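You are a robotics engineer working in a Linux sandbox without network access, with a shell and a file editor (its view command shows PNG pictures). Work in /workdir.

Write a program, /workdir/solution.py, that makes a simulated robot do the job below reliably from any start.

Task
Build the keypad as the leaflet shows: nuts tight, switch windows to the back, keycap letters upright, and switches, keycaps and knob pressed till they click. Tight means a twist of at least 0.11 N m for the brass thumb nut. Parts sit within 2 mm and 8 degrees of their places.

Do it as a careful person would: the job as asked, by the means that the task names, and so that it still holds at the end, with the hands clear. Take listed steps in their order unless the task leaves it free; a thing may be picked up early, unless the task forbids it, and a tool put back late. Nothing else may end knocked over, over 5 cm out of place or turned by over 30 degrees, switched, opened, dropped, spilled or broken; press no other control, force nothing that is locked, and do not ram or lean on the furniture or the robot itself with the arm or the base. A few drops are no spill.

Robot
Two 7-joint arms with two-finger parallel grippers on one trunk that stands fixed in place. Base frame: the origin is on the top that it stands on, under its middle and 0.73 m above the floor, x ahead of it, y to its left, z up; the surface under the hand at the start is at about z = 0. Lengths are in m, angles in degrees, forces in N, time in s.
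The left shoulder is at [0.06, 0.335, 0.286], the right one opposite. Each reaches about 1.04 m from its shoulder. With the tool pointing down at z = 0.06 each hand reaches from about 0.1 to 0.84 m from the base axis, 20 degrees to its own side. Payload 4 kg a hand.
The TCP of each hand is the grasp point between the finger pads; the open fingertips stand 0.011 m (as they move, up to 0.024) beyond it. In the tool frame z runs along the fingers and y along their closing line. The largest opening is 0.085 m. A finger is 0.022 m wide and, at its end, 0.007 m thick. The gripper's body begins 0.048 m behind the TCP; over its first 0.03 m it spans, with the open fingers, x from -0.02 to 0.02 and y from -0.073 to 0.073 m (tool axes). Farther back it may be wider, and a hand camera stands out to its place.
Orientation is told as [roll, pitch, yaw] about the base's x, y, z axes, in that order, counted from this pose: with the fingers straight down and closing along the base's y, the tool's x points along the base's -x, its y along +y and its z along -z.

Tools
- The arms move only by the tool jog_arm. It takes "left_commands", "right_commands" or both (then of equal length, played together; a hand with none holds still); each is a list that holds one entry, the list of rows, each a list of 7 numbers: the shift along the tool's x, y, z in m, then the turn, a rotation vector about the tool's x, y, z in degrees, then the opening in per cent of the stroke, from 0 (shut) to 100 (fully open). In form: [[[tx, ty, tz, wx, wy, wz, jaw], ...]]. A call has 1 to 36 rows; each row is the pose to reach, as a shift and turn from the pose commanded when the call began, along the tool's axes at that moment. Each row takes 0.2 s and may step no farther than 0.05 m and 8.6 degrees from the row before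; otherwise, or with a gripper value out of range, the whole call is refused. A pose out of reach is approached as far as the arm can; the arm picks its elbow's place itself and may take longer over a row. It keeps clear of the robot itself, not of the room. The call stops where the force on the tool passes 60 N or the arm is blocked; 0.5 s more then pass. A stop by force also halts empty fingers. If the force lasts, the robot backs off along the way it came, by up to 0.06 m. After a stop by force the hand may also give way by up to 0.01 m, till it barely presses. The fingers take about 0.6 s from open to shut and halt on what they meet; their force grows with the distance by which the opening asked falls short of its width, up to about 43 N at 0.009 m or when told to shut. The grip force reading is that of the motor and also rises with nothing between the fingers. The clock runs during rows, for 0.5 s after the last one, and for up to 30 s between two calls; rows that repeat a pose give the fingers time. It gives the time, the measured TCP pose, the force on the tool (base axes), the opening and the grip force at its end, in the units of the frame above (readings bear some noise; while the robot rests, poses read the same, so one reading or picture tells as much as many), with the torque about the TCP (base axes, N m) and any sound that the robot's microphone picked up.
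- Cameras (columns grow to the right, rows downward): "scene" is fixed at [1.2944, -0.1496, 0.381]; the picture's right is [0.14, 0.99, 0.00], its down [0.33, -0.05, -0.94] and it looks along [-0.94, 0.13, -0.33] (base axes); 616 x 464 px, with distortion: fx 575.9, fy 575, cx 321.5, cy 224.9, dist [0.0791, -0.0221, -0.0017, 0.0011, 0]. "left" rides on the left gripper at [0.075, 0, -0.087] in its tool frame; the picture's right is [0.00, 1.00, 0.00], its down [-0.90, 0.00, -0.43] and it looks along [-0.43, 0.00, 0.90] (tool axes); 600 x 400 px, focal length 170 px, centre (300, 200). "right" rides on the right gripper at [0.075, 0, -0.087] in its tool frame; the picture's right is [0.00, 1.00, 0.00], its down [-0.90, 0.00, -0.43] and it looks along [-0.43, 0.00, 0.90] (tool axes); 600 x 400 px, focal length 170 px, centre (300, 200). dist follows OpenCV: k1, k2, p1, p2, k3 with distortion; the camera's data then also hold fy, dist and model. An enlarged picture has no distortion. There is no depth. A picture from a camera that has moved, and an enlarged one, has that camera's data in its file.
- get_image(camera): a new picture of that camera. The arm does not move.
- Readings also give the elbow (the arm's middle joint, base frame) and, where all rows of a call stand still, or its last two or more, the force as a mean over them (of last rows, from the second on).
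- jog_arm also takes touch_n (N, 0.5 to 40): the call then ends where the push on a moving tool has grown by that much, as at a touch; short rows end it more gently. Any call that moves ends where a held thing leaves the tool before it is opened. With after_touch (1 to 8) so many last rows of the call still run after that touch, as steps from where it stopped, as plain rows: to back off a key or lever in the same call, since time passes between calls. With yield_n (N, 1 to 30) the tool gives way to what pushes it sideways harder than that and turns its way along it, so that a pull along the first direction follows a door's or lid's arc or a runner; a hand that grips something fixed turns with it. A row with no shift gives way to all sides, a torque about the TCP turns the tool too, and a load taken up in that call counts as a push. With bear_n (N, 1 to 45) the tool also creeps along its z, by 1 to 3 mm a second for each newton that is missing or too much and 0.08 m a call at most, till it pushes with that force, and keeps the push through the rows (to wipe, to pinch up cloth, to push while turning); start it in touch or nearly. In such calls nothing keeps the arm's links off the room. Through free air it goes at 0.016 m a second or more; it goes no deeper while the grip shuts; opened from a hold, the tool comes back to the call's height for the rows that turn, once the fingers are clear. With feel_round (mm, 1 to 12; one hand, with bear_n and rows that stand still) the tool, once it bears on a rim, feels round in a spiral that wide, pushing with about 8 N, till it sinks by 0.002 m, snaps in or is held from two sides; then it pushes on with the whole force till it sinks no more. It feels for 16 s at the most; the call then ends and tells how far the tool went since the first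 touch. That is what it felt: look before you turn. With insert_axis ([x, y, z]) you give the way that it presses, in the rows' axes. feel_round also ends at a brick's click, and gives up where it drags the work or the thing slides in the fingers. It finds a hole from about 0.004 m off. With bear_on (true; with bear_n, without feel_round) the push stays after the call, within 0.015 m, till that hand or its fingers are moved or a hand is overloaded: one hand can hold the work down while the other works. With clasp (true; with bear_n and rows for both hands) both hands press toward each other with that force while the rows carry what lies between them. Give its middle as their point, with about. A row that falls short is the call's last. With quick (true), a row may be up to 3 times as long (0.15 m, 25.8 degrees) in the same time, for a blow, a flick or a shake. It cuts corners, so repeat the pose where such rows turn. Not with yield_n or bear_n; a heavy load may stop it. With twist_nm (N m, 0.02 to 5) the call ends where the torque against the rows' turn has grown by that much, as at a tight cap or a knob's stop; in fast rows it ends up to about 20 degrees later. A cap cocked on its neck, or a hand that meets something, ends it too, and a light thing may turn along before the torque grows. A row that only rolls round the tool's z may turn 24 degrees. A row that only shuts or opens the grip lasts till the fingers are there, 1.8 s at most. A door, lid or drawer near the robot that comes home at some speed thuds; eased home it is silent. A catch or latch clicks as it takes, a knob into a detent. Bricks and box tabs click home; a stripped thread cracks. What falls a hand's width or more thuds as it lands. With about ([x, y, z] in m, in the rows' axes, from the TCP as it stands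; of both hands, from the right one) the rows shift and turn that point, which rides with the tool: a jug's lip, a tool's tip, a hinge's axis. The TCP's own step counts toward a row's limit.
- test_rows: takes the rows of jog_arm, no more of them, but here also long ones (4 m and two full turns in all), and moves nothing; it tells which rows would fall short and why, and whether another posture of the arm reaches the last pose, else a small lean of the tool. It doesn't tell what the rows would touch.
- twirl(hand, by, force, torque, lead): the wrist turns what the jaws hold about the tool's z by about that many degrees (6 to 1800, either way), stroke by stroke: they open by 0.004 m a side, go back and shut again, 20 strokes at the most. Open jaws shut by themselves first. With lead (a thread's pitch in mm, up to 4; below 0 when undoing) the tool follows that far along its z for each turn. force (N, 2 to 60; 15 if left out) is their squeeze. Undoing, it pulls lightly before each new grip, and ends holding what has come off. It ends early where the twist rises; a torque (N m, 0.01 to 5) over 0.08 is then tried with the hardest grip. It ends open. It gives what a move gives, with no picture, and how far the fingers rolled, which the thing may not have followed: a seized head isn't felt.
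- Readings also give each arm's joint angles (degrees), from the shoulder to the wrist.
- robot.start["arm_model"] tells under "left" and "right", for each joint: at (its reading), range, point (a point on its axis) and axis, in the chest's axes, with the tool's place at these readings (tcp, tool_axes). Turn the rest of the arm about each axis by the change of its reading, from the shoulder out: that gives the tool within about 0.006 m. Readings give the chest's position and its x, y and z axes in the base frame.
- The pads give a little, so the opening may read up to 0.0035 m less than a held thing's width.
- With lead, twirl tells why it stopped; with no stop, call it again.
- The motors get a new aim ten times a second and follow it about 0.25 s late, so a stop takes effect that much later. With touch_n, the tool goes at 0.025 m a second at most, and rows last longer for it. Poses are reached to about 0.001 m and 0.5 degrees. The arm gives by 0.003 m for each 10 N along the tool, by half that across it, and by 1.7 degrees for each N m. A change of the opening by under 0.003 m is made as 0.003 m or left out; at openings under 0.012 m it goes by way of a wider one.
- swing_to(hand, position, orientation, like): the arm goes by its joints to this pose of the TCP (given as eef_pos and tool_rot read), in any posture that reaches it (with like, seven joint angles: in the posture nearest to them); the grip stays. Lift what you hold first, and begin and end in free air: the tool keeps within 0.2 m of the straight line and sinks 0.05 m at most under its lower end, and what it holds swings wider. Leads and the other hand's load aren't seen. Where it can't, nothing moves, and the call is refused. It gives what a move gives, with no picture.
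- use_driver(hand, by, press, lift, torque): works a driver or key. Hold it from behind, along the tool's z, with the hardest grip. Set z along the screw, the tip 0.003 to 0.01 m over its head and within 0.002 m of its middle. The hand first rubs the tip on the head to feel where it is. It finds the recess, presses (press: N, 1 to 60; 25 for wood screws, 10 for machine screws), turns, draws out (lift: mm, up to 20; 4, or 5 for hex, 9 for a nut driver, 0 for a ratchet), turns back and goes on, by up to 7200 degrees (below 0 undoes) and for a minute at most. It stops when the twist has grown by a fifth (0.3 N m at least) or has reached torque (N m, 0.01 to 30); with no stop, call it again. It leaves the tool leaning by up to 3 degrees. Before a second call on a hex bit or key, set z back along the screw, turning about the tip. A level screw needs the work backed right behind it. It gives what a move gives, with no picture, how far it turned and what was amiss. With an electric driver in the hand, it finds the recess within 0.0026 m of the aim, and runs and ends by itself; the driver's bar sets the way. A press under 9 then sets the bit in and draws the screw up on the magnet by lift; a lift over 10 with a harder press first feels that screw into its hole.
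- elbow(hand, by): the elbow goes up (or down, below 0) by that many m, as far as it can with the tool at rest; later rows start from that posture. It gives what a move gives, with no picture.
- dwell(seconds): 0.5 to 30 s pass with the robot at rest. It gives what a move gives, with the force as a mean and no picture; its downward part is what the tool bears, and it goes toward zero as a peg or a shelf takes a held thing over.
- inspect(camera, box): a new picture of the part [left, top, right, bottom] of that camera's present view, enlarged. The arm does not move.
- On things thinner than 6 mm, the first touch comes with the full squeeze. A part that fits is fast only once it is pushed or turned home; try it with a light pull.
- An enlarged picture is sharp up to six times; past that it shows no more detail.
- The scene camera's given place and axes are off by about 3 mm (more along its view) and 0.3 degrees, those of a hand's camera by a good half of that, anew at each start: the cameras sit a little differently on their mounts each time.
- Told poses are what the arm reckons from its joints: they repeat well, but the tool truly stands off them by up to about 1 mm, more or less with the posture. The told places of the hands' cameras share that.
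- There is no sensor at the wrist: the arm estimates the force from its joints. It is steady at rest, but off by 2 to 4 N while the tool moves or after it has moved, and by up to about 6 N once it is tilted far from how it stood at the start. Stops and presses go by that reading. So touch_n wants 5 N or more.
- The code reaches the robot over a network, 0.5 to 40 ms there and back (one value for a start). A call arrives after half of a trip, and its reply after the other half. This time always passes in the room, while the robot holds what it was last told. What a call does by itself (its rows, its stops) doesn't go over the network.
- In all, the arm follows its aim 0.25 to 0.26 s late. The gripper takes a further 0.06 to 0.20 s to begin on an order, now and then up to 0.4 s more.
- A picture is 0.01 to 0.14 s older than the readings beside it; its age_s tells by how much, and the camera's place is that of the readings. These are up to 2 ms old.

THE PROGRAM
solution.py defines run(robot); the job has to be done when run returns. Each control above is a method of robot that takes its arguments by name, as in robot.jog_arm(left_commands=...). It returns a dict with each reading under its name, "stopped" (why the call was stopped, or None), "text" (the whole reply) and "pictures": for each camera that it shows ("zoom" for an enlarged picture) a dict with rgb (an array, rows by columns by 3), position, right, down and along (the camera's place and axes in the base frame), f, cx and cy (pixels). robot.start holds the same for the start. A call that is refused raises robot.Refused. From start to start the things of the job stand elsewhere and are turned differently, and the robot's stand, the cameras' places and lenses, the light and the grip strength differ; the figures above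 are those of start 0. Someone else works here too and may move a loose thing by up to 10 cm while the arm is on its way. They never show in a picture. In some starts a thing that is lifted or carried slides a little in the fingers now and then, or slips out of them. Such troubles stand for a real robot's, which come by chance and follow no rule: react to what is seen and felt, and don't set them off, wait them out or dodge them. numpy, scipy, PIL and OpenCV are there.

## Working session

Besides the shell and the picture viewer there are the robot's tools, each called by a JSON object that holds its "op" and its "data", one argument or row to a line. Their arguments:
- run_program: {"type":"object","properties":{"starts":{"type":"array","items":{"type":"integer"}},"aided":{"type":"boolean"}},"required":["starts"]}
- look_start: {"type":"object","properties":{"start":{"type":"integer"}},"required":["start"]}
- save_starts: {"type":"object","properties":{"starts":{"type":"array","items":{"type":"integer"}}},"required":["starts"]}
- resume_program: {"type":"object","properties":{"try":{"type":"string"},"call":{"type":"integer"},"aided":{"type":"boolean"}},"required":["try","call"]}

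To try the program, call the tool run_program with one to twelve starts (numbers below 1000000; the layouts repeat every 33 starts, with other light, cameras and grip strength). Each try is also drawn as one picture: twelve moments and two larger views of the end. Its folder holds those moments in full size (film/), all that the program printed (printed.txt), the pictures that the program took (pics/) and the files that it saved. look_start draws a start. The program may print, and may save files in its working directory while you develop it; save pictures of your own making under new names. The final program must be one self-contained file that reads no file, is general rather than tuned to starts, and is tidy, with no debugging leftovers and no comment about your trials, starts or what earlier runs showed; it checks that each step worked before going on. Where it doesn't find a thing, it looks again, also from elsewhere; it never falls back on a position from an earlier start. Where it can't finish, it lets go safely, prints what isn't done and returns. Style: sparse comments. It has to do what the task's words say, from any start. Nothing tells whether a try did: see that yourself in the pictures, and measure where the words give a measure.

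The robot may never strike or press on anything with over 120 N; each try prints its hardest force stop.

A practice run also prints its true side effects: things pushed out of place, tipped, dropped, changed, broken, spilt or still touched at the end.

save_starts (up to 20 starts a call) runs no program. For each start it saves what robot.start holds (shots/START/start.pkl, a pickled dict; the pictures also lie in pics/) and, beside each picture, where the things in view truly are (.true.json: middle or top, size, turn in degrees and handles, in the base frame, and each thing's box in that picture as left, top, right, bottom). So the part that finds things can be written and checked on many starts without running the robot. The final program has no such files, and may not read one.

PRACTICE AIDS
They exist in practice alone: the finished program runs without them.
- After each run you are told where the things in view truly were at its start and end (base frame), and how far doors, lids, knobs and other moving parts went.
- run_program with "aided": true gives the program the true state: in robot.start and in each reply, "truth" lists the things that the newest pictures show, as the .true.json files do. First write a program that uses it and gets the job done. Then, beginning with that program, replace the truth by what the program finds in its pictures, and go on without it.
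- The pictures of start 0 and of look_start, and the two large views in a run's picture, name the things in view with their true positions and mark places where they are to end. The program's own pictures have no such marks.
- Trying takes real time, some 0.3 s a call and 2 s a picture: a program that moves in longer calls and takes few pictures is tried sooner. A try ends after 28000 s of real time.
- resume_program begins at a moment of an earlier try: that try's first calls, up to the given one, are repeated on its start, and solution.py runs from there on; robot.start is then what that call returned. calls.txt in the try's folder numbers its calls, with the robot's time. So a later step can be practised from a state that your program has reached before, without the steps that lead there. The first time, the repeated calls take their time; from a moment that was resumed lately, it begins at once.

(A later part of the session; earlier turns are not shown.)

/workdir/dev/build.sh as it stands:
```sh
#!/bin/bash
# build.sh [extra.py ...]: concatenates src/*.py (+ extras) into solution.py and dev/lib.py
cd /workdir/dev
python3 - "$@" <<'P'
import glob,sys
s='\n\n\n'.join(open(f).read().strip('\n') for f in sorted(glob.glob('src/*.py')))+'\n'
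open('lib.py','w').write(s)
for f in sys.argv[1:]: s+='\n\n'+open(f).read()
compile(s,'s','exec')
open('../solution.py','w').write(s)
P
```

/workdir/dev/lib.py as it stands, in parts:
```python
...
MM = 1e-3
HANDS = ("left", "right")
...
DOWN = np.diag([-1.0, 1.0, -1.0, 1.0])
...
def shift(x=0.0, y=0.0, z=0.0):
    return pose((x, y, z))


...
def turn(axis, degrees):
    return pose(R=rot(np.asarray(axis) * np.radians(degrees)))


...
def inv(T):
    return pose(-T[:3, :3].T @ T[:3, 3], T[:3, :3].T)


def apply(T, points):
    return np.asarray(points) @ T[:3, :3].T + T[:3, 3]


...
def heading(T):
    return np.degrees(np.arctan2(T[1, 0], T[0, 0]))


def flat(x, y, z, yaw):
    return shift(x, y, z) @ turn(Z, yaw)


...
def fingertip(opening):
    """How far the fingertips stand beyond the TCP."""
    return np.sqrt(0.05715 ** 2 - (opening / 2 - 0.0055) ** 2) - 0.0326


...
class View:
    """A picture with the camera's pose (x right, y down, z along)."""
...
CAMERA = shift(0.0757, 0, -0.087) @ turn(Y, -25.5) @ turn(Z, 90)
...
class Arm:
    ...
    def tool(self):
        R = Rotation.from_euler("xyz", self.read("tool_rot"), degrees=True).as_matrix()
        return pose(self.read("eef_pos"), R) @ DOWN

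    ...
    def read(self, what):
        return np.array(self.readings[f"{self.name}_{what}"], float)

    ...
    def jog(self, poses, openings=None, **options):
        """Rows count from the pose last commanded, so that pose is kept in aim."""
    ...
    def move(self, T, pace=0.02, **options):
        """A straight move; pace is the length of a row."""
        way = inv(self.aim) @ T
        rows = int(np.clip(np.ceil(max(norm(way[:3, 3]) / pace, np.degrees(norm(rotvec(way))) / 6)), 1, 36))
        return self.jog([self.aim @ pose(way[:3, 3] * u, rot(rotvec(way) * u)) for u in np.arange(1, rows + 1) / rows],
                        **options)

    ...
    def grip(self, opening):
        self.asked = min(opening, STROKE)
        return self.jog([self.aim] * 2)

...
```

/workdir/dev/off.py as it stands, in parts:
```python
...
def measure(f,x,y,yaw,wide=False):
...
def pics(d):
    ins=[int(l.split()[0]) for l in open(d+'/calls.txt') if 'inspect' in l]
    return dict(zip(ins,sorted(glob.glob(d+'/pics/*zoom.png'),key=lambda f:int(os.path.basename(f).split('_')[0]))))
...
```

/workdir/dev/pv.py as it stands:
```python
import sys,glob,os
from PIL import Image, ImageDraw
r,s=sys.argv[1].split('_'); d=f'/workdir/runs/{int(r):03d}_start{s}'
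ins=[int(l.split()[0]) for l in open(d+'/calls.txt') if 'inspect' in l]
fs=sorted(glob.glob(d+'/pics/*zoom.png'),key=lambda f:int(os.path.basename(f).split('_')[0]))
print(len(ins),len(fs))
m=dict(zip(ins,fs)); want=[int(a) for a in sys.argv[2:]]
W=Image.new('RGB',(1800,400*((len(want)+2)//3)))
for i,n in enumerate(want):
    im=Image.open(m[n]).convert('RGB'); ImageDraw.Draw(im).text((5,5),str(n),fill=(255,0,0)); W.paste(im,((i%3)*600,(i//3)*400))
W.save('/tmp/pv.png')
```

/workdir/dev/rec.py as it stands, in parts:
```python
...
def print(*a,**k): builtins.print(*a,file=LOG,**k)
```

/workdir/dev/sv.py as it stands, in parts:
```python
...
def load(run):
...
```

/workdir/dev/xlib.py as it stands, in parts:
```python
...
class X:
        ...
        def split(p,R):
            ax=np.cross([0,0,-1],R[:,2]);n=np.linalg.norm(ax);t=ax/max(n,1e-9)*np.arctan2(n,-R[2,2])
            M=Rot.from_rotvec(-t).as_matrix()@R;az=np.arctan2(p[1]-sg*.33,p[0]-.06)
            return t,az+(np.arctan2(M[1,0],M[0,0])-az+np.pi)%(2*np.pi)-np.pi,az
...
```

```bash
cd /workdir/dev; python3 - <<'E'
import re
T=open('/workdir/runs/043_start234/replies.txt').read().split('\n\n#')
for t in T[218:283]:
    L=t.split('\n')
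    if 'inspect' in L[0]: continue
    d={l.split(':')[0]:l.split(':',1)[1].strip().replace(',','') for l in L[1:] if ':' in l}
    print(L[0][:9],d['clock'],'R',d['right_eef_pos'],d['right_tool_rot'],d['right_contact_force'],'L',d['left_eef_pos'],d['left_contact_force'],[l for l in L if 'heard' in l or 'stop' in l])
E
python3 - <<'E'
from off import *
m=pics('/workdir/runs/043_start234')
for n in (226,232,237,242,247,252,257):
    T,a,o=measure(m[n],259,30,180,True); print(n,T[:3,3]/MM,'%.1f %.2f'%(heading(T),a),*[f'{k}{v}' for k,v in o.items()])
E
python3 pv.py 43_234 232 237 242 247 252 257
```

```text
219 jog_a 228.8 R [0.4178 -0.3824 0.098] [-0.2 0.0 60.0] [-0.8 0.9 1.1] L [0.3388 0.0226 0.0994] [0.6 -0.4 -1.1] []
220 swing 230.9 R [0.4177 -0.3824 0.0979] [-0.2 0.0 60.0] [-0.8 0.9 1.1] L [0.1825 0.0728 0.0754] [0.2 -0.9 0.4] []
221 jog_a 233.2 R [0.4178 -0.3824 0.098] [-0.2 0.0 60.0] [-0.9 0.8 1.2] L [0.183 0.0722 0.0341] [-0.5 -1.5 0.9] []
222 jog_a 234.4 R [0.4178 -0.3824 0.0979] [-0.2 0.0 60.0] [-0.8 0.8 1.1] L [0.1829 0.0722 0.0341] [-0.5 -1.2 1.7] []
223 swing 238.1 R [0.3373 0.0222 0.0961] [0.1 0.0 -179.9] [-0.8 -0.3 1.6] L [0.1829 0.0723 0.034] [-0.4 -1.2 1.8] []
224 jog_a 238.8 R [0.3374 0.0219 0.0962] [0.1 -0.1 -180.0] [-0.7 -0.3 1.5] L [0.1829 0.0723 0.034] [-0.4 -1.2 1.7] []
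227 jog_a 240.6 R [0.3373 0.0219 0.0961] [0.3 0.0 -105.0] [-0.9 0.9 0.5] L [0.1829 0.0722 0.0341] [-0.5 -1.2 1.7] []
228 jog_a 243.1 R [0.3368 0.0217 0.0507] [0.2 -0.1 -104.6] [0.1 0.5 0.9] L [0.1829 0.0723 0.034] [-0.4 -1.2 1.7] []
229 jog_a 254.2 R [0.3373 0.0217 0.051] [0.0 0.2 -104.3] [-0.1 0.8 0.7] L [0.1829 0.0722 0.034] [-0.5 -1.1 1.9] []
230 jog_a 254.9 R [0.3369 0.0217 0.0514] [0.0 0.2 -104.6] [-0.1 0.6 0.3] L [0.1829 0.0722 0.034] [-0.5 -1.2 1.9] []
233 jog_a 256.0 R [0.3361 0.021 0.0513] [0.0 0.2 -104.6] [-0.2 0.6 1.8] L [0.1829 0.0723 0.034] [-0.5 -1.2 1.8] []
234 jog_a 267.1 R [0.3367 0.021 0.0512] [0.3 0.2 -104.6] [-1.0 0.9 0.7] L [0.1829 0.0722 0.034] [-0.5 -1.1 1.8] []
235 jog_a 267.8 R [0.3365 0.0208 0.051] [0.3 0.1 -105.0] [-1.0 0.9 0.7] L [0.1829 0.0723 0.034] [-0.5 -1.2 1.8] []
238 jog_a 268.7 R [0.3365 0.0208 0.0511] [0.3 0.1 -105.0] [-1.0 0.9 0.7] L [0.1829 0.0723 0.034] [-0.5 -1.1 1.8] []
239 jog_a 279.3 R [0.3368 0.02 0.051] [0.0 -0.1 -105.1] [-1.0 0.0 1.0] L [0.1829 0.0722 0.034] [-0.5 -1.2 1.7] []
240 jog_a 280.1 R [0.3367 0.0198 0.0514] [0.0 0.0 -105.5] [-0.7 0.4 1.5] L [0.1829 0.0723 0.034] [-0.5 -1.2 1.7] []
243 jog_a 280.9 R [0.3359 0.0207 0.0513] [0.0 0.0 -105.5] [-0.2 0.4 1.5] L [0.1829 0.0723 0.034] [-0.5 -1.2 1.7] []
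244 jog_a 291.4 R [0.3357 0.0199 0.0509] [0.0 0.0 -105.1] [-0.9 -0.2 0.5] L [0.1829 0.0723 0.034] [-0.4 -1.1 1.7] []
245 jog_a 292.2 R [0.3361 0.0201 0.0513] [0.1 0.1 -105.3] [-0.1 -0.2 0.7] L [0.1829 0.0723 0.034] [-0.4 -1.2 1.7] []
248 jog_a 293.1 R [0.3361 0.0201 0.0513] [0.1 0.1 -105.3] [0.1 -0.1 0.7] L [0.1829 0.0723 0.034] [-0.4 -1.1 1.7] []
249 jog_a 303.5 R [0.336 0.0204 0.0514] [0.1 0.1 -105.1] [-1.3 0.4 1.5] L [0.1829 0.0722 0.034] [-0.5 -1.0 1.6] []
250 jog_a 304.2 R [0.3359 0.0204 0.0514] [0.1 0.1 -105.4] [-1.2 0.3 1.5] L [0.1829 0.0723 0.034] [-0.5 -1.1 1.6] []
253 jog_a 305.1 R [0.3362 0.0205 0.0512] [0.1 0.1 -105.4] [-1.1 0.3 1.5] L [0.1829 0.0723 0.034] [-0.5 -1.0 1.7] []
254 jog_a 315.7 R [0.3358 0.0196 0.0507] [0.2 -0.1 -105.4] [-1.2 -0.4 1.1] L [0.1829 0.0722 0.034] [-0.6 -1.0 1.6] []
255 jog_a 316.4 R [0.3359 0.0198 0.0508] [0.1 0.0 -105.7] [-1.1 -0.4 1.1] L [0.1829 0.0723 0.034] [-0.6 -1.0 1.5] []
258 jog_a 317.3 R [0.3359 0.0198 0.0508] [0.2 0.0 -106.2] [-0.7 -0.7 1.2] L [0.1829 0.0722 0.034] [-0.5 -1.1 1.6] []
259 twirl 325.7 R [0.3361 0.0206 0.0504] [-0.2 0.2 103.6] [-0.7 0.1 2.0] L [0.1829 0.0723 0.034] [-0.4 -1.1 1.6] []
260 jog_a 328.4 R [0.3358 0.0211 0.0505] [0.1 0.0 -105.9] [-0.8 -0.3 0.4] L [0.1829 0.0722 0.034] [-0.4 -1.0 1.7] []
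261 jog_a 329.1 R [0.3362 0.0206 0.0505] [0.0 -0.1 -106.1] [-1.1 -0.3 0.7] L [0.1829 0.0723 0.034] [-0.4 -1.1 1.7] []
264 jog_a 330.0 R [0.3353 0.0198 0.0516] [-0.4 0.2 -106.1] [-1.4 -0.6 0.1] L [0.1829 0.0723 0.034] [-0.4 -1.0 1.7] []
265 twirl 338.6 R [0.3356 0.0204 0.0512] [0.2 -0.3 103.7] [-0.6 0.1 1.6] L [0.1829 0.0722 0.034] [-0.3 -1.0 1.7] []
266 jog_a 341.2 R [0.3358 0.0197 0.0513] [-0.2 0.1 -105.9] [-1.6 0.4 1.9] L [0.1829 0.0723 0.034] [-0.3 -1.1 1.7] []
267 jog_a 341.9 R [0.3355 0.0199 0.0513] [-0.3 0.0 -106.2] [-1.2 0.5 2.1] L [0.1829 0.0723 0.034] [-0.4 -1.0 1.7] []
270 jog_a 342.8 R [0.3353 0.02 0.0512] [0.2 -0.2 -106.2] [-1.0 0.7 1.8] L [0.1829 0.0722 0.034] [-0.3 -1.0 1.7] []
271 twirl 352.1 R [0.3354 0.0198 0.0511] [0.1 -0.1 104.0] [-0.6 -0.5 0.9] L [0.1829 0.0724 0.034] [-0.3 0.2 1.8] []
272 jog_a 354.6 R [0.3351 0.0201 0.0504] [0.2 -0.1 -105.9] [-0.6 0.8 1.2] L [0.1829 0.0724 0.0341] [-0.2 0.2 1.9] []
273 jog_a 355.4 R [0.3352 0.0201 0.0504] [0.1 -0.1 -106.3] [-0.6 1.0 1.0] L [0.1829 0.0724 0.0341] [-0.2 0.1 2.0] []
276 jog_a 356.4 R [0.3339 0.0201 0.0507] [0.1 -0.1 -107.3] [-1.0 -0.6 1.0] L [0.1829 0.0724 0.0341] [-0.1 0.1 2.0] []
277 twirl 367.4 R [0.334 0.0201 0.0505] [-0.1 -0.2 -124.1] [-1.0 0.0 1.6] L [0.1829 0.0723 0.034] [-0.1 -0.5 1.6] ['stopped: the twist at the wrist rose to the torque asked for']
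278 jog_a 368.2 R [0.3343 0.0202 0.0508] [0.0 -0.1 -106.9] [-0.4 -0.1 0.9] L [0.1829 0.0723 0.034] [-0.1 -0.6 1.5] []
279 jog_a 368.9 R [0.3343 0.0198 0.0507] [0.0 -0.2 -107.1] [-0.8 0.0 0.9] L [0.1829 0.0722 0.034] [0.0 -0.6 1.6] []
282 jog_a 369.8 R [0.3343 0.0199 0.0507] [0.0 -0.1 -106.6] [-0.8 -0.6 0.8] L [0.1829 0.0722 0.034] [-0.1 -0.6 1.5] []
283 jog_a 370.9 R [0.3345 0.0204 0.0965] [0.0 -0.1 -106.6] [-1.1 -0.6 0.6] L [0.1829 0.0722 0.034] [0.0 -0.6 1.6] []
226 [260.44  28.5   17.04] -179.6 0.72 g[-0.2 -0.2] y[-0.3 -0.2] r[-0.2 -0.1]
232 [259.86  30.23  17.27] -179.7 0.88 g[0.1 0. ] y[0.2 0. ] b[0. 0.] r[ 0.  -0.3]
237 [259.48  29.91  17.13] 179.9 0.86 g[-0.2  0. ] y[-0.1  0.1] b[-0.2 -0.2] r[-0.2 -0.3]
242 [259.06  30.25  16.86] 179.8 0.86 g[0. 0.] y[0.1 0.1] b[-0.1 -0.1] r[0.1 0.1]
247 [259.27  30.24  17.17] 179.7 0.86 g[ 0.  -0.2] y[0.1 0.1] b[-0.1 -0.1] r[-0.1 -0.2]
252 [259.21  30.05  17.12] 179.5 0.88 g[0. 0.] y[0.1 0. ] b[-0.1 -0.1] r[0.2 0. ]
257 [258.78  31.01  16.99] 178.8 0.86 g[-0.1  1. ] y[-0.2  1.4] b[-0.3  1.6] r[-0.3  1.2]
701 701
```

View /tmp/pv.png

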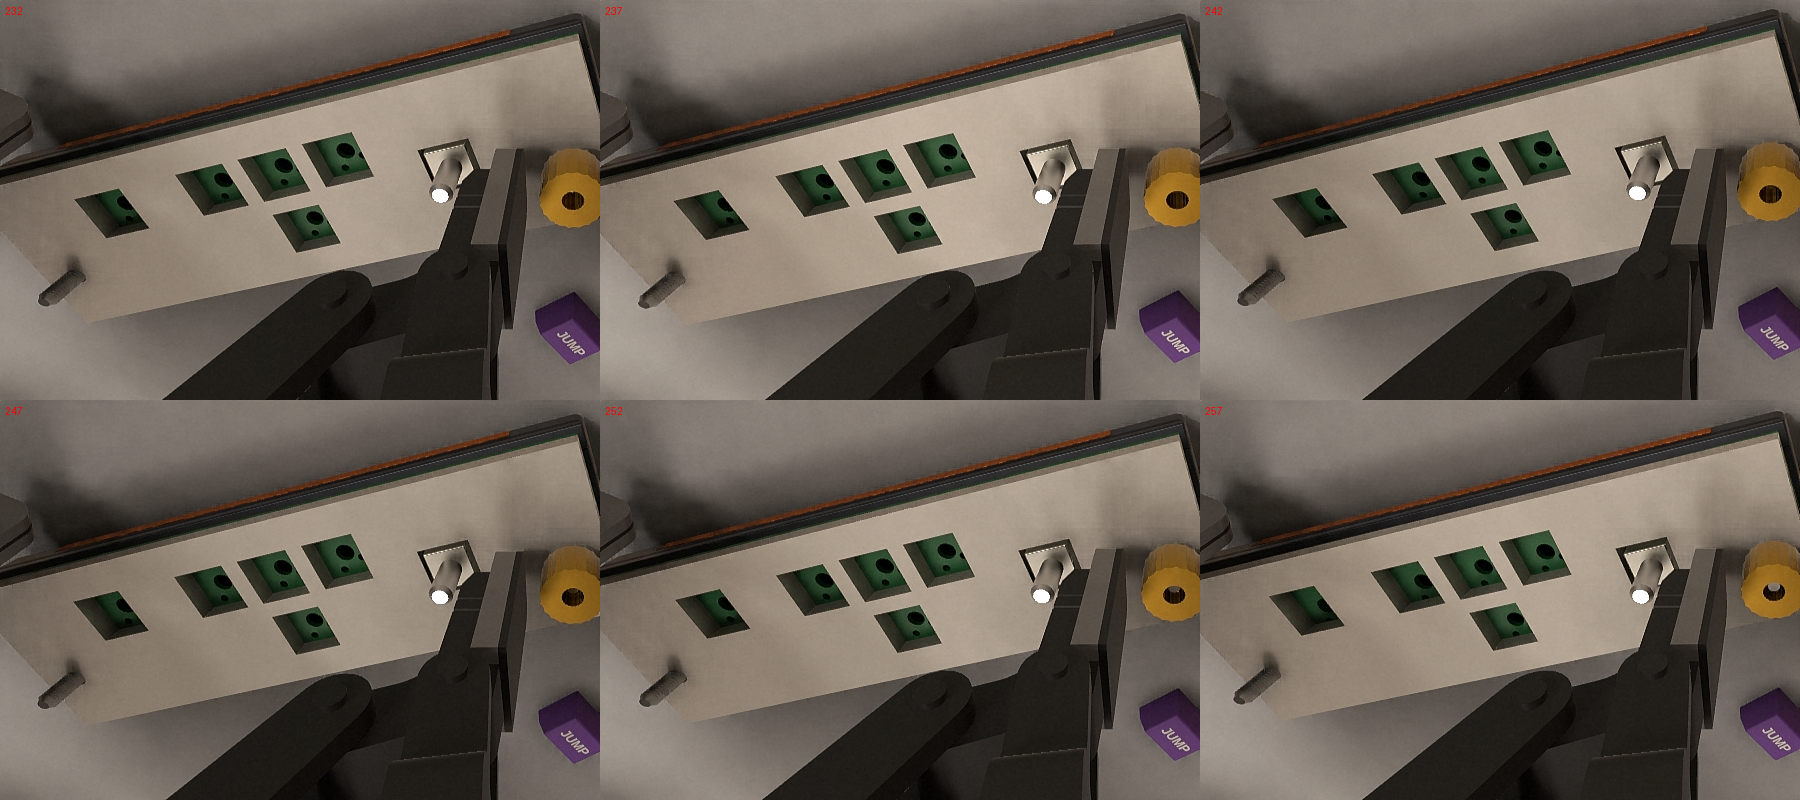

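```bash
cd /workdir/dev; sed -n 1,75p src/30_arm.py; sed -n '/def picture/,$p' src/30_arm.py; sed -n 1,140p src/40_bench.py; cat exp.sh
```

```text
# ---------------------------------------------------------------- the arms

STROKE = 0.085
GIVE = 0.6 * MM
TIGHT = 0.2
UPPER_ARM, FOREARM, WRIST = 0.4208, 0.3143, 0.3095
POST_REACH = 0.104
COLUMN = joined([bulk(0, 0, (-50, 200), 49), bulk((-54, 0), 28, (0, 115)), bulk(0, 0, (230, 286), 56)])
CAMERA = shift(0.0757, 0, -0.087) @ turn(Y, -25.5) @ turn(Z, 90)


def about(axis, radians):
    """Batched rotations about coordinate axis 1 (y) or 2 (z)."""
    K = np.cross(np.eye(3), np.eye(3)[axis])
    radians = np.asarray(radians)[..., None, None]
    return np.eye(3) + np.sin(radians) * K + (1 - np.cos(radians)) * K @ K


def hand_bulk(opening, closed=None):
    """The hand's boxes in the tool frame, over the fingers' way from one opening to another."""
    closed = opening if closed is None else closed
    tip, near, far = fingertip(closed) / MM, closed / 2 / MM, opening / 2 / MM
    fingers = [bulk(x, (side * near, side * (far + out)), (tip - high, tip - low))
               for x, out, low, high in ((8.5, 7, 0, 3), (11, 7, 2.5, 38), (7.5, 13.5, 6.5, 40), (20, 30, 40, 75))
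               for side in (1, -1)]
    return joined(fingers, [bulk(20, 73, (-95, -48), 3), bulk((66, 98), 13, (-116, -82), 4),
                            bulk((-54, 66), 15, (-119, -81), 3), bulk((38, 82), 45, (-170, -133), 5),
                            bulk(0, 0, (-310, -125), 52)])


def heard(reply, *sounds):
    return any(sound in str(reply.get("heard")) for sound in sounds)


class Arm:
    def __init__(self, robot, name, readings):
        self.robot, self.name, self.readings = robot, name, readings
        self.side = 1 if name == "left" else -1
        model = robot.start["arm_model"][name]
        chest = pose(readings["chest position"], np.transpose(readings["chest axes"]))
        points, axes = apply(chest, model["point"]), unit(np.array(model["axis"]) @ chest[:3, :3].T)
        self.first, self.limits = np.array(model["at"]), np.array(model["range"])
        self.first_tool = chest @ pose(model["tcp"], Rotation.from_matrix(np.transpose(model["tool_axes"])).as_matrix())
        self.lines = np.stack([np.c_[points, np.ones(7)], np.c_[axes, np.zeros(7)]], 2)
        self.twists = np.zeros((7, 4, 4))
        self.twists[:, :3, :3] = np.cross(np.eye(3), axes[:, None])
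        self.twists[:, :3, 3] = np.cross(points, axes)
        self.shoulder = np.r_[points[0, :2], points[1, 2]]
        self.column = placed(pose(self.shoulder * [1, 1, 0]), COLUMN)
        self.links = rod(0.62 * points[1] + 0.38 * points[3], points[3], 62), rod(points[3], points[5], 58)
        self.mount, self.mounts, self.white = np.eye(4), [], np.ones(3)
        self.aim, self.asked, self.busy, self.settled = self.tool, STROKE, False, True
        self.load = self.hold = self.width = self.empty = self.popped_at = None

    @property
    def tool(self):
        R = Rotation.from_euler("xyz", self.read("tool_rot"), degrees=True).as_matrix()
        return pose(self.read("eef_pos"), R) @ DOWN

    @property
    def joints(self):
        return self.read("joint angles")

    @property
    def opening(self):
        return float(self.read("gripper_width"))

    def read(self, what):
        return np.array(self.readings[f"{self.name}_{what}"], float)

    def frames(self, joints):
        """How each link has moved since the start; the last entry is the tool's pose."""
        a = np.radians(joints - self.first)[..., None, None]
        steps = np.eye(4) + np.sin(a) * self.twists + (1 - np.cos(a)) * (self.twists @ self.twists)
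        frames = list(itertools.accumulate(np.moveaxis(steps, -3, 0), np.matmul))
    def picture(self, zoom=1, centre=(300, 200)):
        if not self.settled:
            self.jog([self.aim])
            self.settled = True
        half = np.array([300, 200]) / zoom
        centre = np.clip(np.round(centre), half, (600, 400) - half)
        reply = self.robot.inspect(camera=self.name, box=np.r_[centre - half, centre + half].tolist())
        return View(reply["pictures"]["zoom"], self.mount, self.white, self.tool, self.opening)

    def look(self, point, zoom=6):
        seen = apply(inv(self.tool @ CAMERA), point)
        return self.picture(zoom, (300, 200) + 170 * seen[:2] / max(seen[2], MM))

    def balance(self, point):
        """Takes the table around a point for a middle grey."""
        self.white = self.white * np.median(self.look(point, 3.5).rgb, axis=(0, 1)) / 128

    def calibrate(self):
        """Finds the camera's seat from where it sees the open finger pads."""
        view = self.look(apply(self.tool, -5 * MM * Z), 3)
        view.free[:], view.place = 1, view.told
        pads, agreement = fit(pads_shape(STROKE + 0.1 * MM), self.tool, [view], (4, 4, 4, 0.2, 0.2, 0.2), 6 * MM)
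        self.mounts.append((agreement, inv(view.told) @ self.tool @ inv(pads) @ view.told))
        best = max(agreement for agreement, _ in self.mounts)
        good = np.array([mount for agreement, mount in self.mounts if agreement > best - 0.1])
        self.mount = pose(np.median(good[:, :3, 3], 0), Rotation.from_matrix(good[:, :3, :3]).mean().as_matrix())
# ---------------------------------------------------------------- getting about

BACK, UP = shift(z=-0.05), shift(z=0.045)
LEANS = [(0, 0), (20, 0), (40, 0), (55, 0), (-20, 0), (-40, 70), (-40, -70)]
TABLE = bulk(3000, 3000, (-200, 0))
POST = joined([bulk(20, 20, (-40, 15), 32), bulk(0, 0, (0, 70), 45), bulk((-95, 76), 26, (85, 107), 6),
               bulk(0, 0, (0, 1500), 32)])


class Bench:
    """The arms, what is known to stand around them, and the ways in between."""

    def __init__(self, robot):
        self.robot = robot
        readings = dict(robot.start)
        self.arms = [Arm(robot, name, readings) for name in HANDS]
        self.parts = kit()
        self.base = self.parts[0]
        self.fixtures = {"robot": joined(POST, *[arm.column for arm in self.arms])}
        self.area = np.array([(-0.1, -0.72), (1.05, 0.72)])
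        self.spots, self.tried, self.dice = [], [], np.random.default_rng(0)

    def other(self, arm):
        return self.arms[arm is self.arms[0]]

    def fixed(self):
        return joined(*self.fixtures.values(), *[placed(part.at, part.bulk) for part in self.parts if part.mounted])

    def obstacles(self, without=None):
        parts = [placed(part.at, part.bulk) for part in self.parts if part.at is not None and part is not without]
        spots = [placed(pose(spot.point), bulk(6, 6, 6, 7)) for spot in self.spots if spot.strength > 0.4]
        return joined(TABLE, *self.fixtures.values(), *parts, *spots)

    def route(self, arm, goal, obstacles, detours=0):
        """Joint waypoints to the goal and the room that they sweep, or None. Detours are waypoints drawn by chance."""
        def raised(joints, height):
            T = arm.frames(joints)[7]
            lift, outward = max(height - T[2, 3], 0), (T[:3, 3] - arm.shoulder) * [1, 1, 0]
            return arm.follow(joints, pose(lift * (Z - unit(outward) * (norm(outward) - 0.4))) @ T)

        def sweep(i, j):
            path = np.linspace(nodes[i], nodes[j], int(lengths[i, j] / 4))
            tcp = arm.frames(path)[7, :, :3, 3]
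            if (norm(tcp - np.linspace(tcp[0], tcp[-1], len(tcp))).max() > 0.17
                    or tcp[:, 2].min() < tcp[[0, -1], 2].min() - 0.035):
                return None
            swept = arm.bulk(path)
            return swept if clearance(swept, obstacles) > (first_gap if i == 0 else 0.008) - 0.002 else None

        start = arm.joints
        first_gap = clearance(arm.bulk(start), obstacles, 0.008)
        nodes = [raised(joints, height) for height in (0.1, 0.17, 0.26, 0.36) for joints in (start, (start + goal) / 2, goal)]
        nodes += [arm.follow(joints, pose(0.07 * way + 0.03 * Z) @ arm.frames(joints)[7])
                  for way in (X, -X, Y, -Y) for joints in (start, goal)]
        nodes += [joints + (-out, -lift, 0, fold, 0, 0, 0) for joints in np.linspace(start, goal, 5)
                  for out, lift, fold in ((20, 8, 0), (50, 20, 0), (0, 15, 0), (0, 40, 0), (0, 45, 25))]
        nodes += [np.array([bearing, 8, 0, 98, 0, 74, joints[6]]) for bearing in (0, 30) for joints in (start, goal)]
        nodes += [self.dice.normal(self.dice.choice([start, goal, *nodes[:12]]), self.dice.uniform(8, 30)) for _ in range(detours)]
        nodes = np.array([start, goal] + [joints for joints in nodes if arm.leeway(joints).min() > 3
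                                          and clearance(arm.bulk(joints), obstacles) > 0.006])
        lengths = np.abs(nodes[:, None] - nodes).max(2) + norm(nodes[:, None, :4] - nodes[:, :4]) / 2 + 20
        checked = {}
        while True:
            before = dijkstra(lengths, indices=0, return_predecessors=True)[1]
            if before[1] < 0:
                return None
            chain = [1]
            while chain[0]:
                chain.insert(0, before[chain[0]])
            legs = list(zip(chain, chain[1:]))
            for leg in legs:
                if leg not in checked:
                    checked[leg] = sweep(*leg)
                if checked[leg] is None:
                    lengths[leg] = np.inf
                    break
            else:
                return nodes[chain[1:]], joined(*[checked[leg] for leg in legs])

    def park(self, arm, room):
        """Takes an arm up and out of the given room."""
        other = self.other(arm)
        obstacles = joined(self.obstacles(), other.bulk(other.joints))
        options = []
        for (lean, elbow, wrist), bearing in itertools.product(
                ((8, 98, 74), (0, 85, 60), (-20, 100, 50), (28, 45, 102)), (-25, 0, -60, -90, 12, 25)):
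            joints = np.array([bearing, lean, 0, elbow, 0, wrist, np.clip(arm.joints[6], -90, 90)])
            gap = clearance(arm.bulk(joints), room, 0.1)
            if gap > 0 and clearance(arm.bulk(joints), obstacles, 0.012) >= 0.012:
                options.append((np.abs(joints - arm.joints).max() / 4000 - gap, joints))
        for detours, (_, joints) in itertools.product((0, 100), sorted(options, key=first)):
            way = self.route(arm, joints, obstacles, detours)
            if way:
                return self.drive(arm, way[0])
        raise Trouble(f"the {arm.name} arm can't make way")

    def drive(self, arm, waypoints, T=None):
        for k, joints in enumerate(waypoints, 1):
            arm.swing(joints, T if k == len(waypoints) else None)

    def travel(self, arm, T, joints):
        """Brings the tool to a pose in free air, in about the given posture."""
        goal = arm.follow(joints, T)
        other = self.other(arm)
        obstacles = joined(self.obstacles(), placed(np.eye(4), other.bulk(other.joints), 5 * MM) if other.busy else [])
        way = arm.leeway(goal).min() > 1 and (self.route(arm, goal, obstacles) or self.route(arm, goal, obstacles, 100))
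        if not way:
            self.tried += [T, T @ inv(BACK), inv(UP) @ T] * 3
            raise Trouble(f"the {arm.name} arm has no free way")
        room = joined(way[1], placed(shift(z=-0.06), arm.bulk(goal)))
        if not other.busy and clearance(other.bulk(other.joints), room, 0.04) < 0.04:
            try:
                self.park(other, room)
            except Trouble:
                self.park(arm, other.bulk(other.joints))
                raise
        self.drive(arm, way[0], T)

    def staleness(self, tools, reach):
        """A cost for tool poses like those that have been tried in vain."""
        return sum(np.exp(-(norm(tools[..., :3, 3] - T[:3, 3]) / reach) ** 2
                          - 3 * np.sum((tools - T)[..., :3, :3] ** 2, (-1, -2))) for T in self.tried)

    def vantage(self, point, distance):
        """Takes a hand to where its camera faces a point, if it can from a new side; gives that arm."""
        options = []
        for arm in self.arms:
            across = unit(np.cross(point - arm.shoulder, Z))
            for (lean, skew), farther in itertools.product(LEANS, (0, 0.06, 0.14)):
                leaning = pose(point) @ turn(apply(turn(Z, skew), across), lean)
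                T = np.array([leaning @ turn(Z, yaw) @ DOWN @ shift(z=0.1 - distance - farther) for yaw in range(0, 360, 30)])
                cost, joints = arm.reach(T)
                cost += (np.abs(joints - arm.joints).max(1) / 60 + (abs(lean) + abs(skew)) / 12 + farther * 35
                         + 6 * self.staleness(T, 0.04))
                options += [(c, arm, t, q) for c, t, q in zip(cost, T, joints) if c < np.inf]
        obstacles = self.obstacles()
        for _, arm, T, joints in sorted(options, key=first):
            if clearance(arm.bulk(joints), obstacles, 0.02) >= 0.02:
                self.tried.append(T)
                self.travel(arm, T, joints)
cat /workdir/dev/xlib.py - > /workdir/solution.py
```

```bash
cd /workdir/dev; cat > x5.py <<'E'
def run(robot):
    import sys
    sys.path.insert(0, '/workdir/dev')
    import off
    readings = dict(robot.start)
    if "arm_model" not in robot.start:
        import pickle
        robot.start["arm_model"] = pickle.load(open('/workdir/shots/0/start.pkl', 'rb'))["arm_model"]
    L, R = [Arm(robot, n, readings) for n in HANDS]
    for a in (L, R):
        a.asked = a.opening
    key = (255, 29, 175.4) if readings["clock"] > 500 else (257, 33.5, 178.2)
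    L.move(shift(z=0.1 - L.aim[2, 3]) @ L.aim)
    R.move(shift(z=0.06) @ R.aim)
    R.move(shift(0.12, -0.1, 0.05) @ R.aim)
    K = flat(key[0] * MM, key[1] * MM, 0, key[2])
    G = turn(Z, 180) @ DOWN @ shift(z=-fingertip(0.052))

    def measure(tag):
        L.move(K @ shift(-0.02, 0, 0.08) @ G)
        L.jog([L.aim])
        seen = apply(inv(L.tool @ CAMERA), apply(K, (0.02, 0, 0.02)))
        c = np.round((300, 200) + 170 * seen[:2] / seen[2])
        p = robot.inspect(camera="left", box=np.r_[c - (100, 66.67), c + (100, 66.67)].tolist())["pictures"]["zoom"]
        off.view = lambda f: off.View(p, np.eye(4), np.ones(3))
        T, a, o = off.measure(None, *key, True)
        print(tag, T[:3, 3] / MM, '%.1f %.2f' % (heading(T), a), *[f'{k}{v}' for k, v in o.items()])
    measure("before")
    L.grip(0.064)
    L.move(K @ shift(0.05, 0, 0.06) @ G)
    for z in np.arange(12.5, 17, 0.6):
        L.move(K @ shift(0.05, 0, z * MM) @ G, 0.005)
        L.grip(0.048)
        print('z %.1f' % z, L.tool[:3, 3] / MM, 'w', L.opening / MM, L.read("contact_force"), L.read("grasp_force"))
        w = L.opening
        L.grip(0.064)
        if w < 0.0528:
            break
    L.move(K @ shift(0.05, 0, 0.06) @ G)
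    measure("after")
E
bash build.sh x5.py
```

```text
(no output)
```

{"op": "resume_program", "data": {
  "try": "043_start234",
  "call": 286
}}

```text
start 234: the program ran to its end; ended at 392 s after 15 calls; force stops 0; side effects: none; picture: runs/044_start234/film.png
truly, at the start (base frame, m): keypad base middle [0.098, 0.133, 0.016], turned -105.0 degrees; keypad circuit board middle [0.252, 0.178, 0.022], turned -69.0 degrees; switch plate middle [0.361, 0.245, 0.019], turned -73.0 degrees; brass thumb nut middle [0.312, 0.411, 0.006], turned -110.0 degrees; brass thumb nut middle [0.343, 0.113, 0.006], turned -43.0 degrees; yellow key switch middle [0.418, -0.384, 0.009], turned 125.0 degrees; red key switch middle [0.397, -0.275, 0.009], turned -41.0 degrees; green key switch middle [0.371, -0.042, 0.009], turned 2.0 degrees; blue key switch middle [0.246, -0.401, 0.009], turned 92.0 degrees; purple key switch middle [0.461, 0.063, 0.009], turned -169.0 degrees; yellow keycap middle [0.161, -0.077, 0.005], turned -175.0 degrees; red keycap middle [0.365, -0.081, 0.005], turned 161.0 degrees; green keycap middle [0.182, -0.188, 0.005], turned -50.0 degrees; blue keycap middle [0.383, 0.088, 0.005], turned -53.0 degrees; purple keycap middle [0.316, -0.057, 0.005], turned -71.0 degrees; volume knob middle [0.109, 0.268, 0.008], turned 82.0 degrees
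truly, at the end (base frame, m): keypad base middle [0.257, 0.033, 0.016], turned 178.0 degrees; keypad circuit board middle [0.257, 0.032, 0.024], turned 179.0 degrees; switch plate middle [0.257, 0.033, 0.018], turned 178.0 degrees; brass thumb nut middle [0.312, 0.411, 0.006], turned -110.0 degrees; brass thumb nut middle [0.335, 0.022, 0.027], turned -51.0 degrees; yellow key switch middle [0.418, -0.384, 0.009], turned 125.0 degrees; red key switch middle [0.397, -0.275, 0.009], turned -41.0 degrees; green key switch middle [0.371, -0.042, 0.009], turned 2.0 degrees; blue key switch middle [0.246, -0.401, 0.009], turned 92.0 degrees; purple key switch middle [0.461, 0.063, 0.009], turned -169.0 degrees; yellow keycap middle [0.161, -0.077, 0.005], turned -175.0 degrees; red keycap middle [0.365, -0.081, 0.005], turned 161.0 degrees; green keycap middle [0.182, -0.188, 0.005], turned -50.0 degrees; blue keycap middle [0.383, 0.088, 0.005], turned -53.0 degrees; purple keycap middle [0.316, -0.057, 0.005], turned -71.0 degrees; volume knob middle [0.109, 0.268, 0.008], turned 82.0 degrees
before [256.25  30.95  15.43] 178.2 0.96 g[-0.2  0.8] y[0. 1.] b[-0.3  1.3] r[-0.3  0.9] p[-0.3  1.9]
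z 12.5 [206.6  34.8  35.1] w 52.0 [-0.9 -0.8  6.1] 18.4
after [256.08  32.03  15.4 ] 178.2 1.00 g[-0.1  0.8] y[-0.2  1. ] b[-0.2  1.3] r[-0.5  1. ] p[-0.3  1.9]
```

{"op": "resume_program", "data": {
  "try": "043_start234",
  "call": 432
}}

```text
start 234: the program ran to its end; ended at 649 s after 15 calls; force stops 0; side effects: none; picture: runs/045_start234/film.png
truly, at the start (base frame, m): keypad base middle [0.098, 0.133, 0.016], turned -105.0 degrees; keypad circuit board middle [0.252, 0.178, 0.022], turned -69.0 degrees; switch plate middle [0.361, 0.245, 0.019], turned -73.0 degrees; brass thumb nut middle [0.312, 0.411, 0.006], turned -110.0 degrees; brass thumb nut middle [0.343, 0.113, 0.006], turned -43.0 degrees; yellow key switch middle [0.418, -0.384, 0.009], turned 125.0 degrees; red key switch middle [0.397, -0.275, 0.009], turned -41.0 degrees; green key switch middle [0.371, -0.042, 0.009], turned 2.0 degrees; blue key switch middle [0.246, -0.401, 0.009], turned 92.0 degrees; purple key switch middle [0.461, 0.063, 0.009], turned -169.0 degrees; yellow keycap middle [0.161, -0.077, 0.005], turned -175.0 degrees; red keycap middle [0.365, -0.081, 0.005], turned 161.0 degrees; green keycap middle [0.182, -0.188, 0.005], turned -50.0 degrees; blue keycap middle [0.383, 0.088, 0.005], turned -53.0 degrees; purple keycap middle [0.316, -0.057, 0.005], turned -71.0 degrees; volume knob middle [0.109, 0.268, 0.008], turned 82.0 degrees
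truly, at the end (base frame, m): keypad base middle [0.256, 0.029, 0.016], turned 174.0 degrees; keypad circuit board middle [0.256, 0.028, 0.024], turned 175.0 degrees; switch plate middle [0.255, 0.029, 0.018], turned 175.0 degrees; brass thumb nut middle [0.177, 0.029, 0.026], turned 147.0 degrees; brass thumb nut middle [0.332, 0.014, 0.027], turned -55.0 degrees; yellow key switch middle [0.418, -0.384, 0.009], turned 125.0 degrees; red key switch middle [0.397, -0.275, 0.009], turned -41.0 degrees; green key switch middle [0.371, -0.042, 0.009], turned 2.0 degrees; blue key switch middle [0.246, -0.401, 0.009], turned 92.0 degrees; purple key switch middle [0.461, 0.063, 0.009], turned -169.0 degrees; yellow keycap middle [0.161, -0.077, 0.005], turned -175.0 degrees; red keycap middle [0.365, -0.081, 0.005], turned 161.0 degrees; green keycap middle [0.182, -0.188, 0.005], turned -50.0 degrees; blue keycap middle [0.383, 0.088, 0.005], turned -53.0 degrees; purple keycap middle [0.316, -0.057, 0.005], turned -71.0 degrees; volume knob middle [0.109, 0.268, 0.008], turned 82.0 degrees
before [255.05  29.59  15.26] 173.9 0.96 g[0.1 0.8] y[-0.1  1.1] b[-0.2  1.3] r[-0.4  1. ] p[-0.3  2. ]
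z 12.5 [204.8  34.6  35.2] w 52.4 [-0.1  3.1  6.5] 18.3
after [254.9   28.41  15.19] 174.6 1.00 g[-0.2  0.9] y[-0.2  1.1] b[-0.2  1.3] r[-0.3  1. ] p[-0.3  2. ]
```

{"op": "resume_program", "data": {
  "try": "043_start234",
  "call": 257
}}

```text
start 234: the program ran to its end; ended at 336 s after 15 calls; force stops 0; side effects: none; picture: runs/046_start234/film.png
truly, at the start (base frame, m): keypad base middle [0.098, 0.133, 0.016], turned -105.0 degrees; keypad circuit board middle [0.252, 0.178, 0.022], turned -69.0 degrees; switch plate middle [0.361, 0.245, 0.019], turned -73.0 degrees; brass thumb nut middle [0.312, 0.411, 0.006], turned -110.0 degrees; brass thumb nut middle [0.343, 0.113, 0.006], turned -43.0 degrees; yellow key switch middle [0.418, -0.384, 0.009], turned 125.0 degrees; red key switch middle [0.397, -0.275, 0.009], turned -41.0 degrees; green key switch middle [0.371, -0.042, 0.009], turned 2.0 degrees; blue key switch middle [0.246, -0.401, 0.009], turned 92.0 degrees; purple key switch middle [0.461, 0.063, 0.009], turned -169.0 degrees; yellow keycap middle [0.161, -0.077, 0.005], turned -175.0 degrees; red keycap middle [0.365, -0.081, 0.005], turned 161.0 degrees; green keycap middle [0.182, -0.188, 0.005], turned -50.0 degrees; blue keycap middle [0.383, 0.088, 0.005], turned -53.0 degrees; purple keycap middle [0.316, -0.057, 0.005], turned -71.0 degrees; volume knob middle [0.109, 0.268, 0.008], turned 82.0 degrees
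truly, at the end (base frame, m): keypad base middle [0.259, 0.032, 0.016], turned 179.0 degrees; keypad circuit board middle [0.259, 0.03, 0.024], turned 179.0 degrees; switch plate middle [0.259, 0.032, 0.018], turned 179.0 degrees; brass thumb nut middle [0.312, 0.411, 0.006], turned -110.0 degrees; brass thumb nut middle [0.337, 0.022, 0.028], turned 31.0 degrees; yellow key switch middle [0.418, -0.384, 0.009], turned 125.0 degrees; red key switch middle [0.397, -0.275, 0.009], turned -41.0 degrees; green key switch middle [0.371, -0.042, 0.009], turned 2.0 degrees; blue key switch middle [0.246, -0.401, 0.009], turned 92.0 degrees; purple key switch middle [0.461, 0.063, 0.009], turned -169.0 degrees; yellow keycap middle [0.161, -0.077, 0.005], turned -175.0 degrees; red keycap middle [0.365, -0.081, 0.005], turned 161.0 degrees; green keycap middle [0.182, -0.188, 0.005], turned -50.0 degrees; blue keycap middle [0.383, 0.088, 0.005], turned -53.0 degrees; purple keycap middle [0.316, -0.057, 0.005], turned -71.0 degrees; volume knob middle [0.109, 0.268, 0.008], turned 82.0 degrees
before [258.05  29.48  15.54] 178.7 0.95 g[-0.1  0.7] y[-0.2  1. ] b[-0.4  1.4] r[-0.4  0.9] p[-0.5  2. ]
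z 12.5 [207.3  33.8  35.6] w 52.0 [ 0.2 -2.3  5. ] 18.2
after [258.19  31.23  15.42] 178.7 1.00 g[0.1 1.1] y[0.  1.4] b[0.  1.7] r[-0.3  1.4] p[0.  2.6]
```

```bash
cd /workdir; ls dev/*.png sv | head -20; ls start0/pics; python3 - <<'E'
from PIL import Image
import glob,json
best=[]
for f in glob.glob('/workdir/shots/*/pics/*.true.json'):
    for t in json.load(open(f))['things']:
        if 'leaflet' in t['name']:
            b=t['box']; best.append(((b[2]-b[0])*(b[3]-b[1]),f,b))
print(sorted(best)[-5:])
E
```

```text
sv:
30_36.pkl
30_37.pkl
30_41.pkl
30_42.pkl
30_43.pkl
30_46.pkl
30_50.pkl
30_62.pkl
31_33.pkl
31_34.pkl
31_49.pkl
31_61.pkl
31_65.pkl
31_71.pkl
31_72.pkl
31_89.pkl
31_90.pkl
31_95.pkl
32_101.pkl
000_left.json
000_left.png
000_right.json
000_right.png
000_scene.json
000_scene.png
[(73108, '/workdir/shots/15/pics/000_right.true.json', [227, 118, 600, 314]), (73408, '/workdir/shots/29/pics/000_scene.true.json', [17, -18, 265, 278]), (76382, '/workdir/shots/5/pics/000_left.true.json', [35, 120, 457, 301]), (96747, '/workdir/shots/30/pics/000_right.true.json', [0, 0, 271, 357]), (115340, '/workdir/shots/29/pics/000_right.true.json', [0, 0, 292, 395])]ls: cannot access 'dev/*.png': No such file or directory
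```

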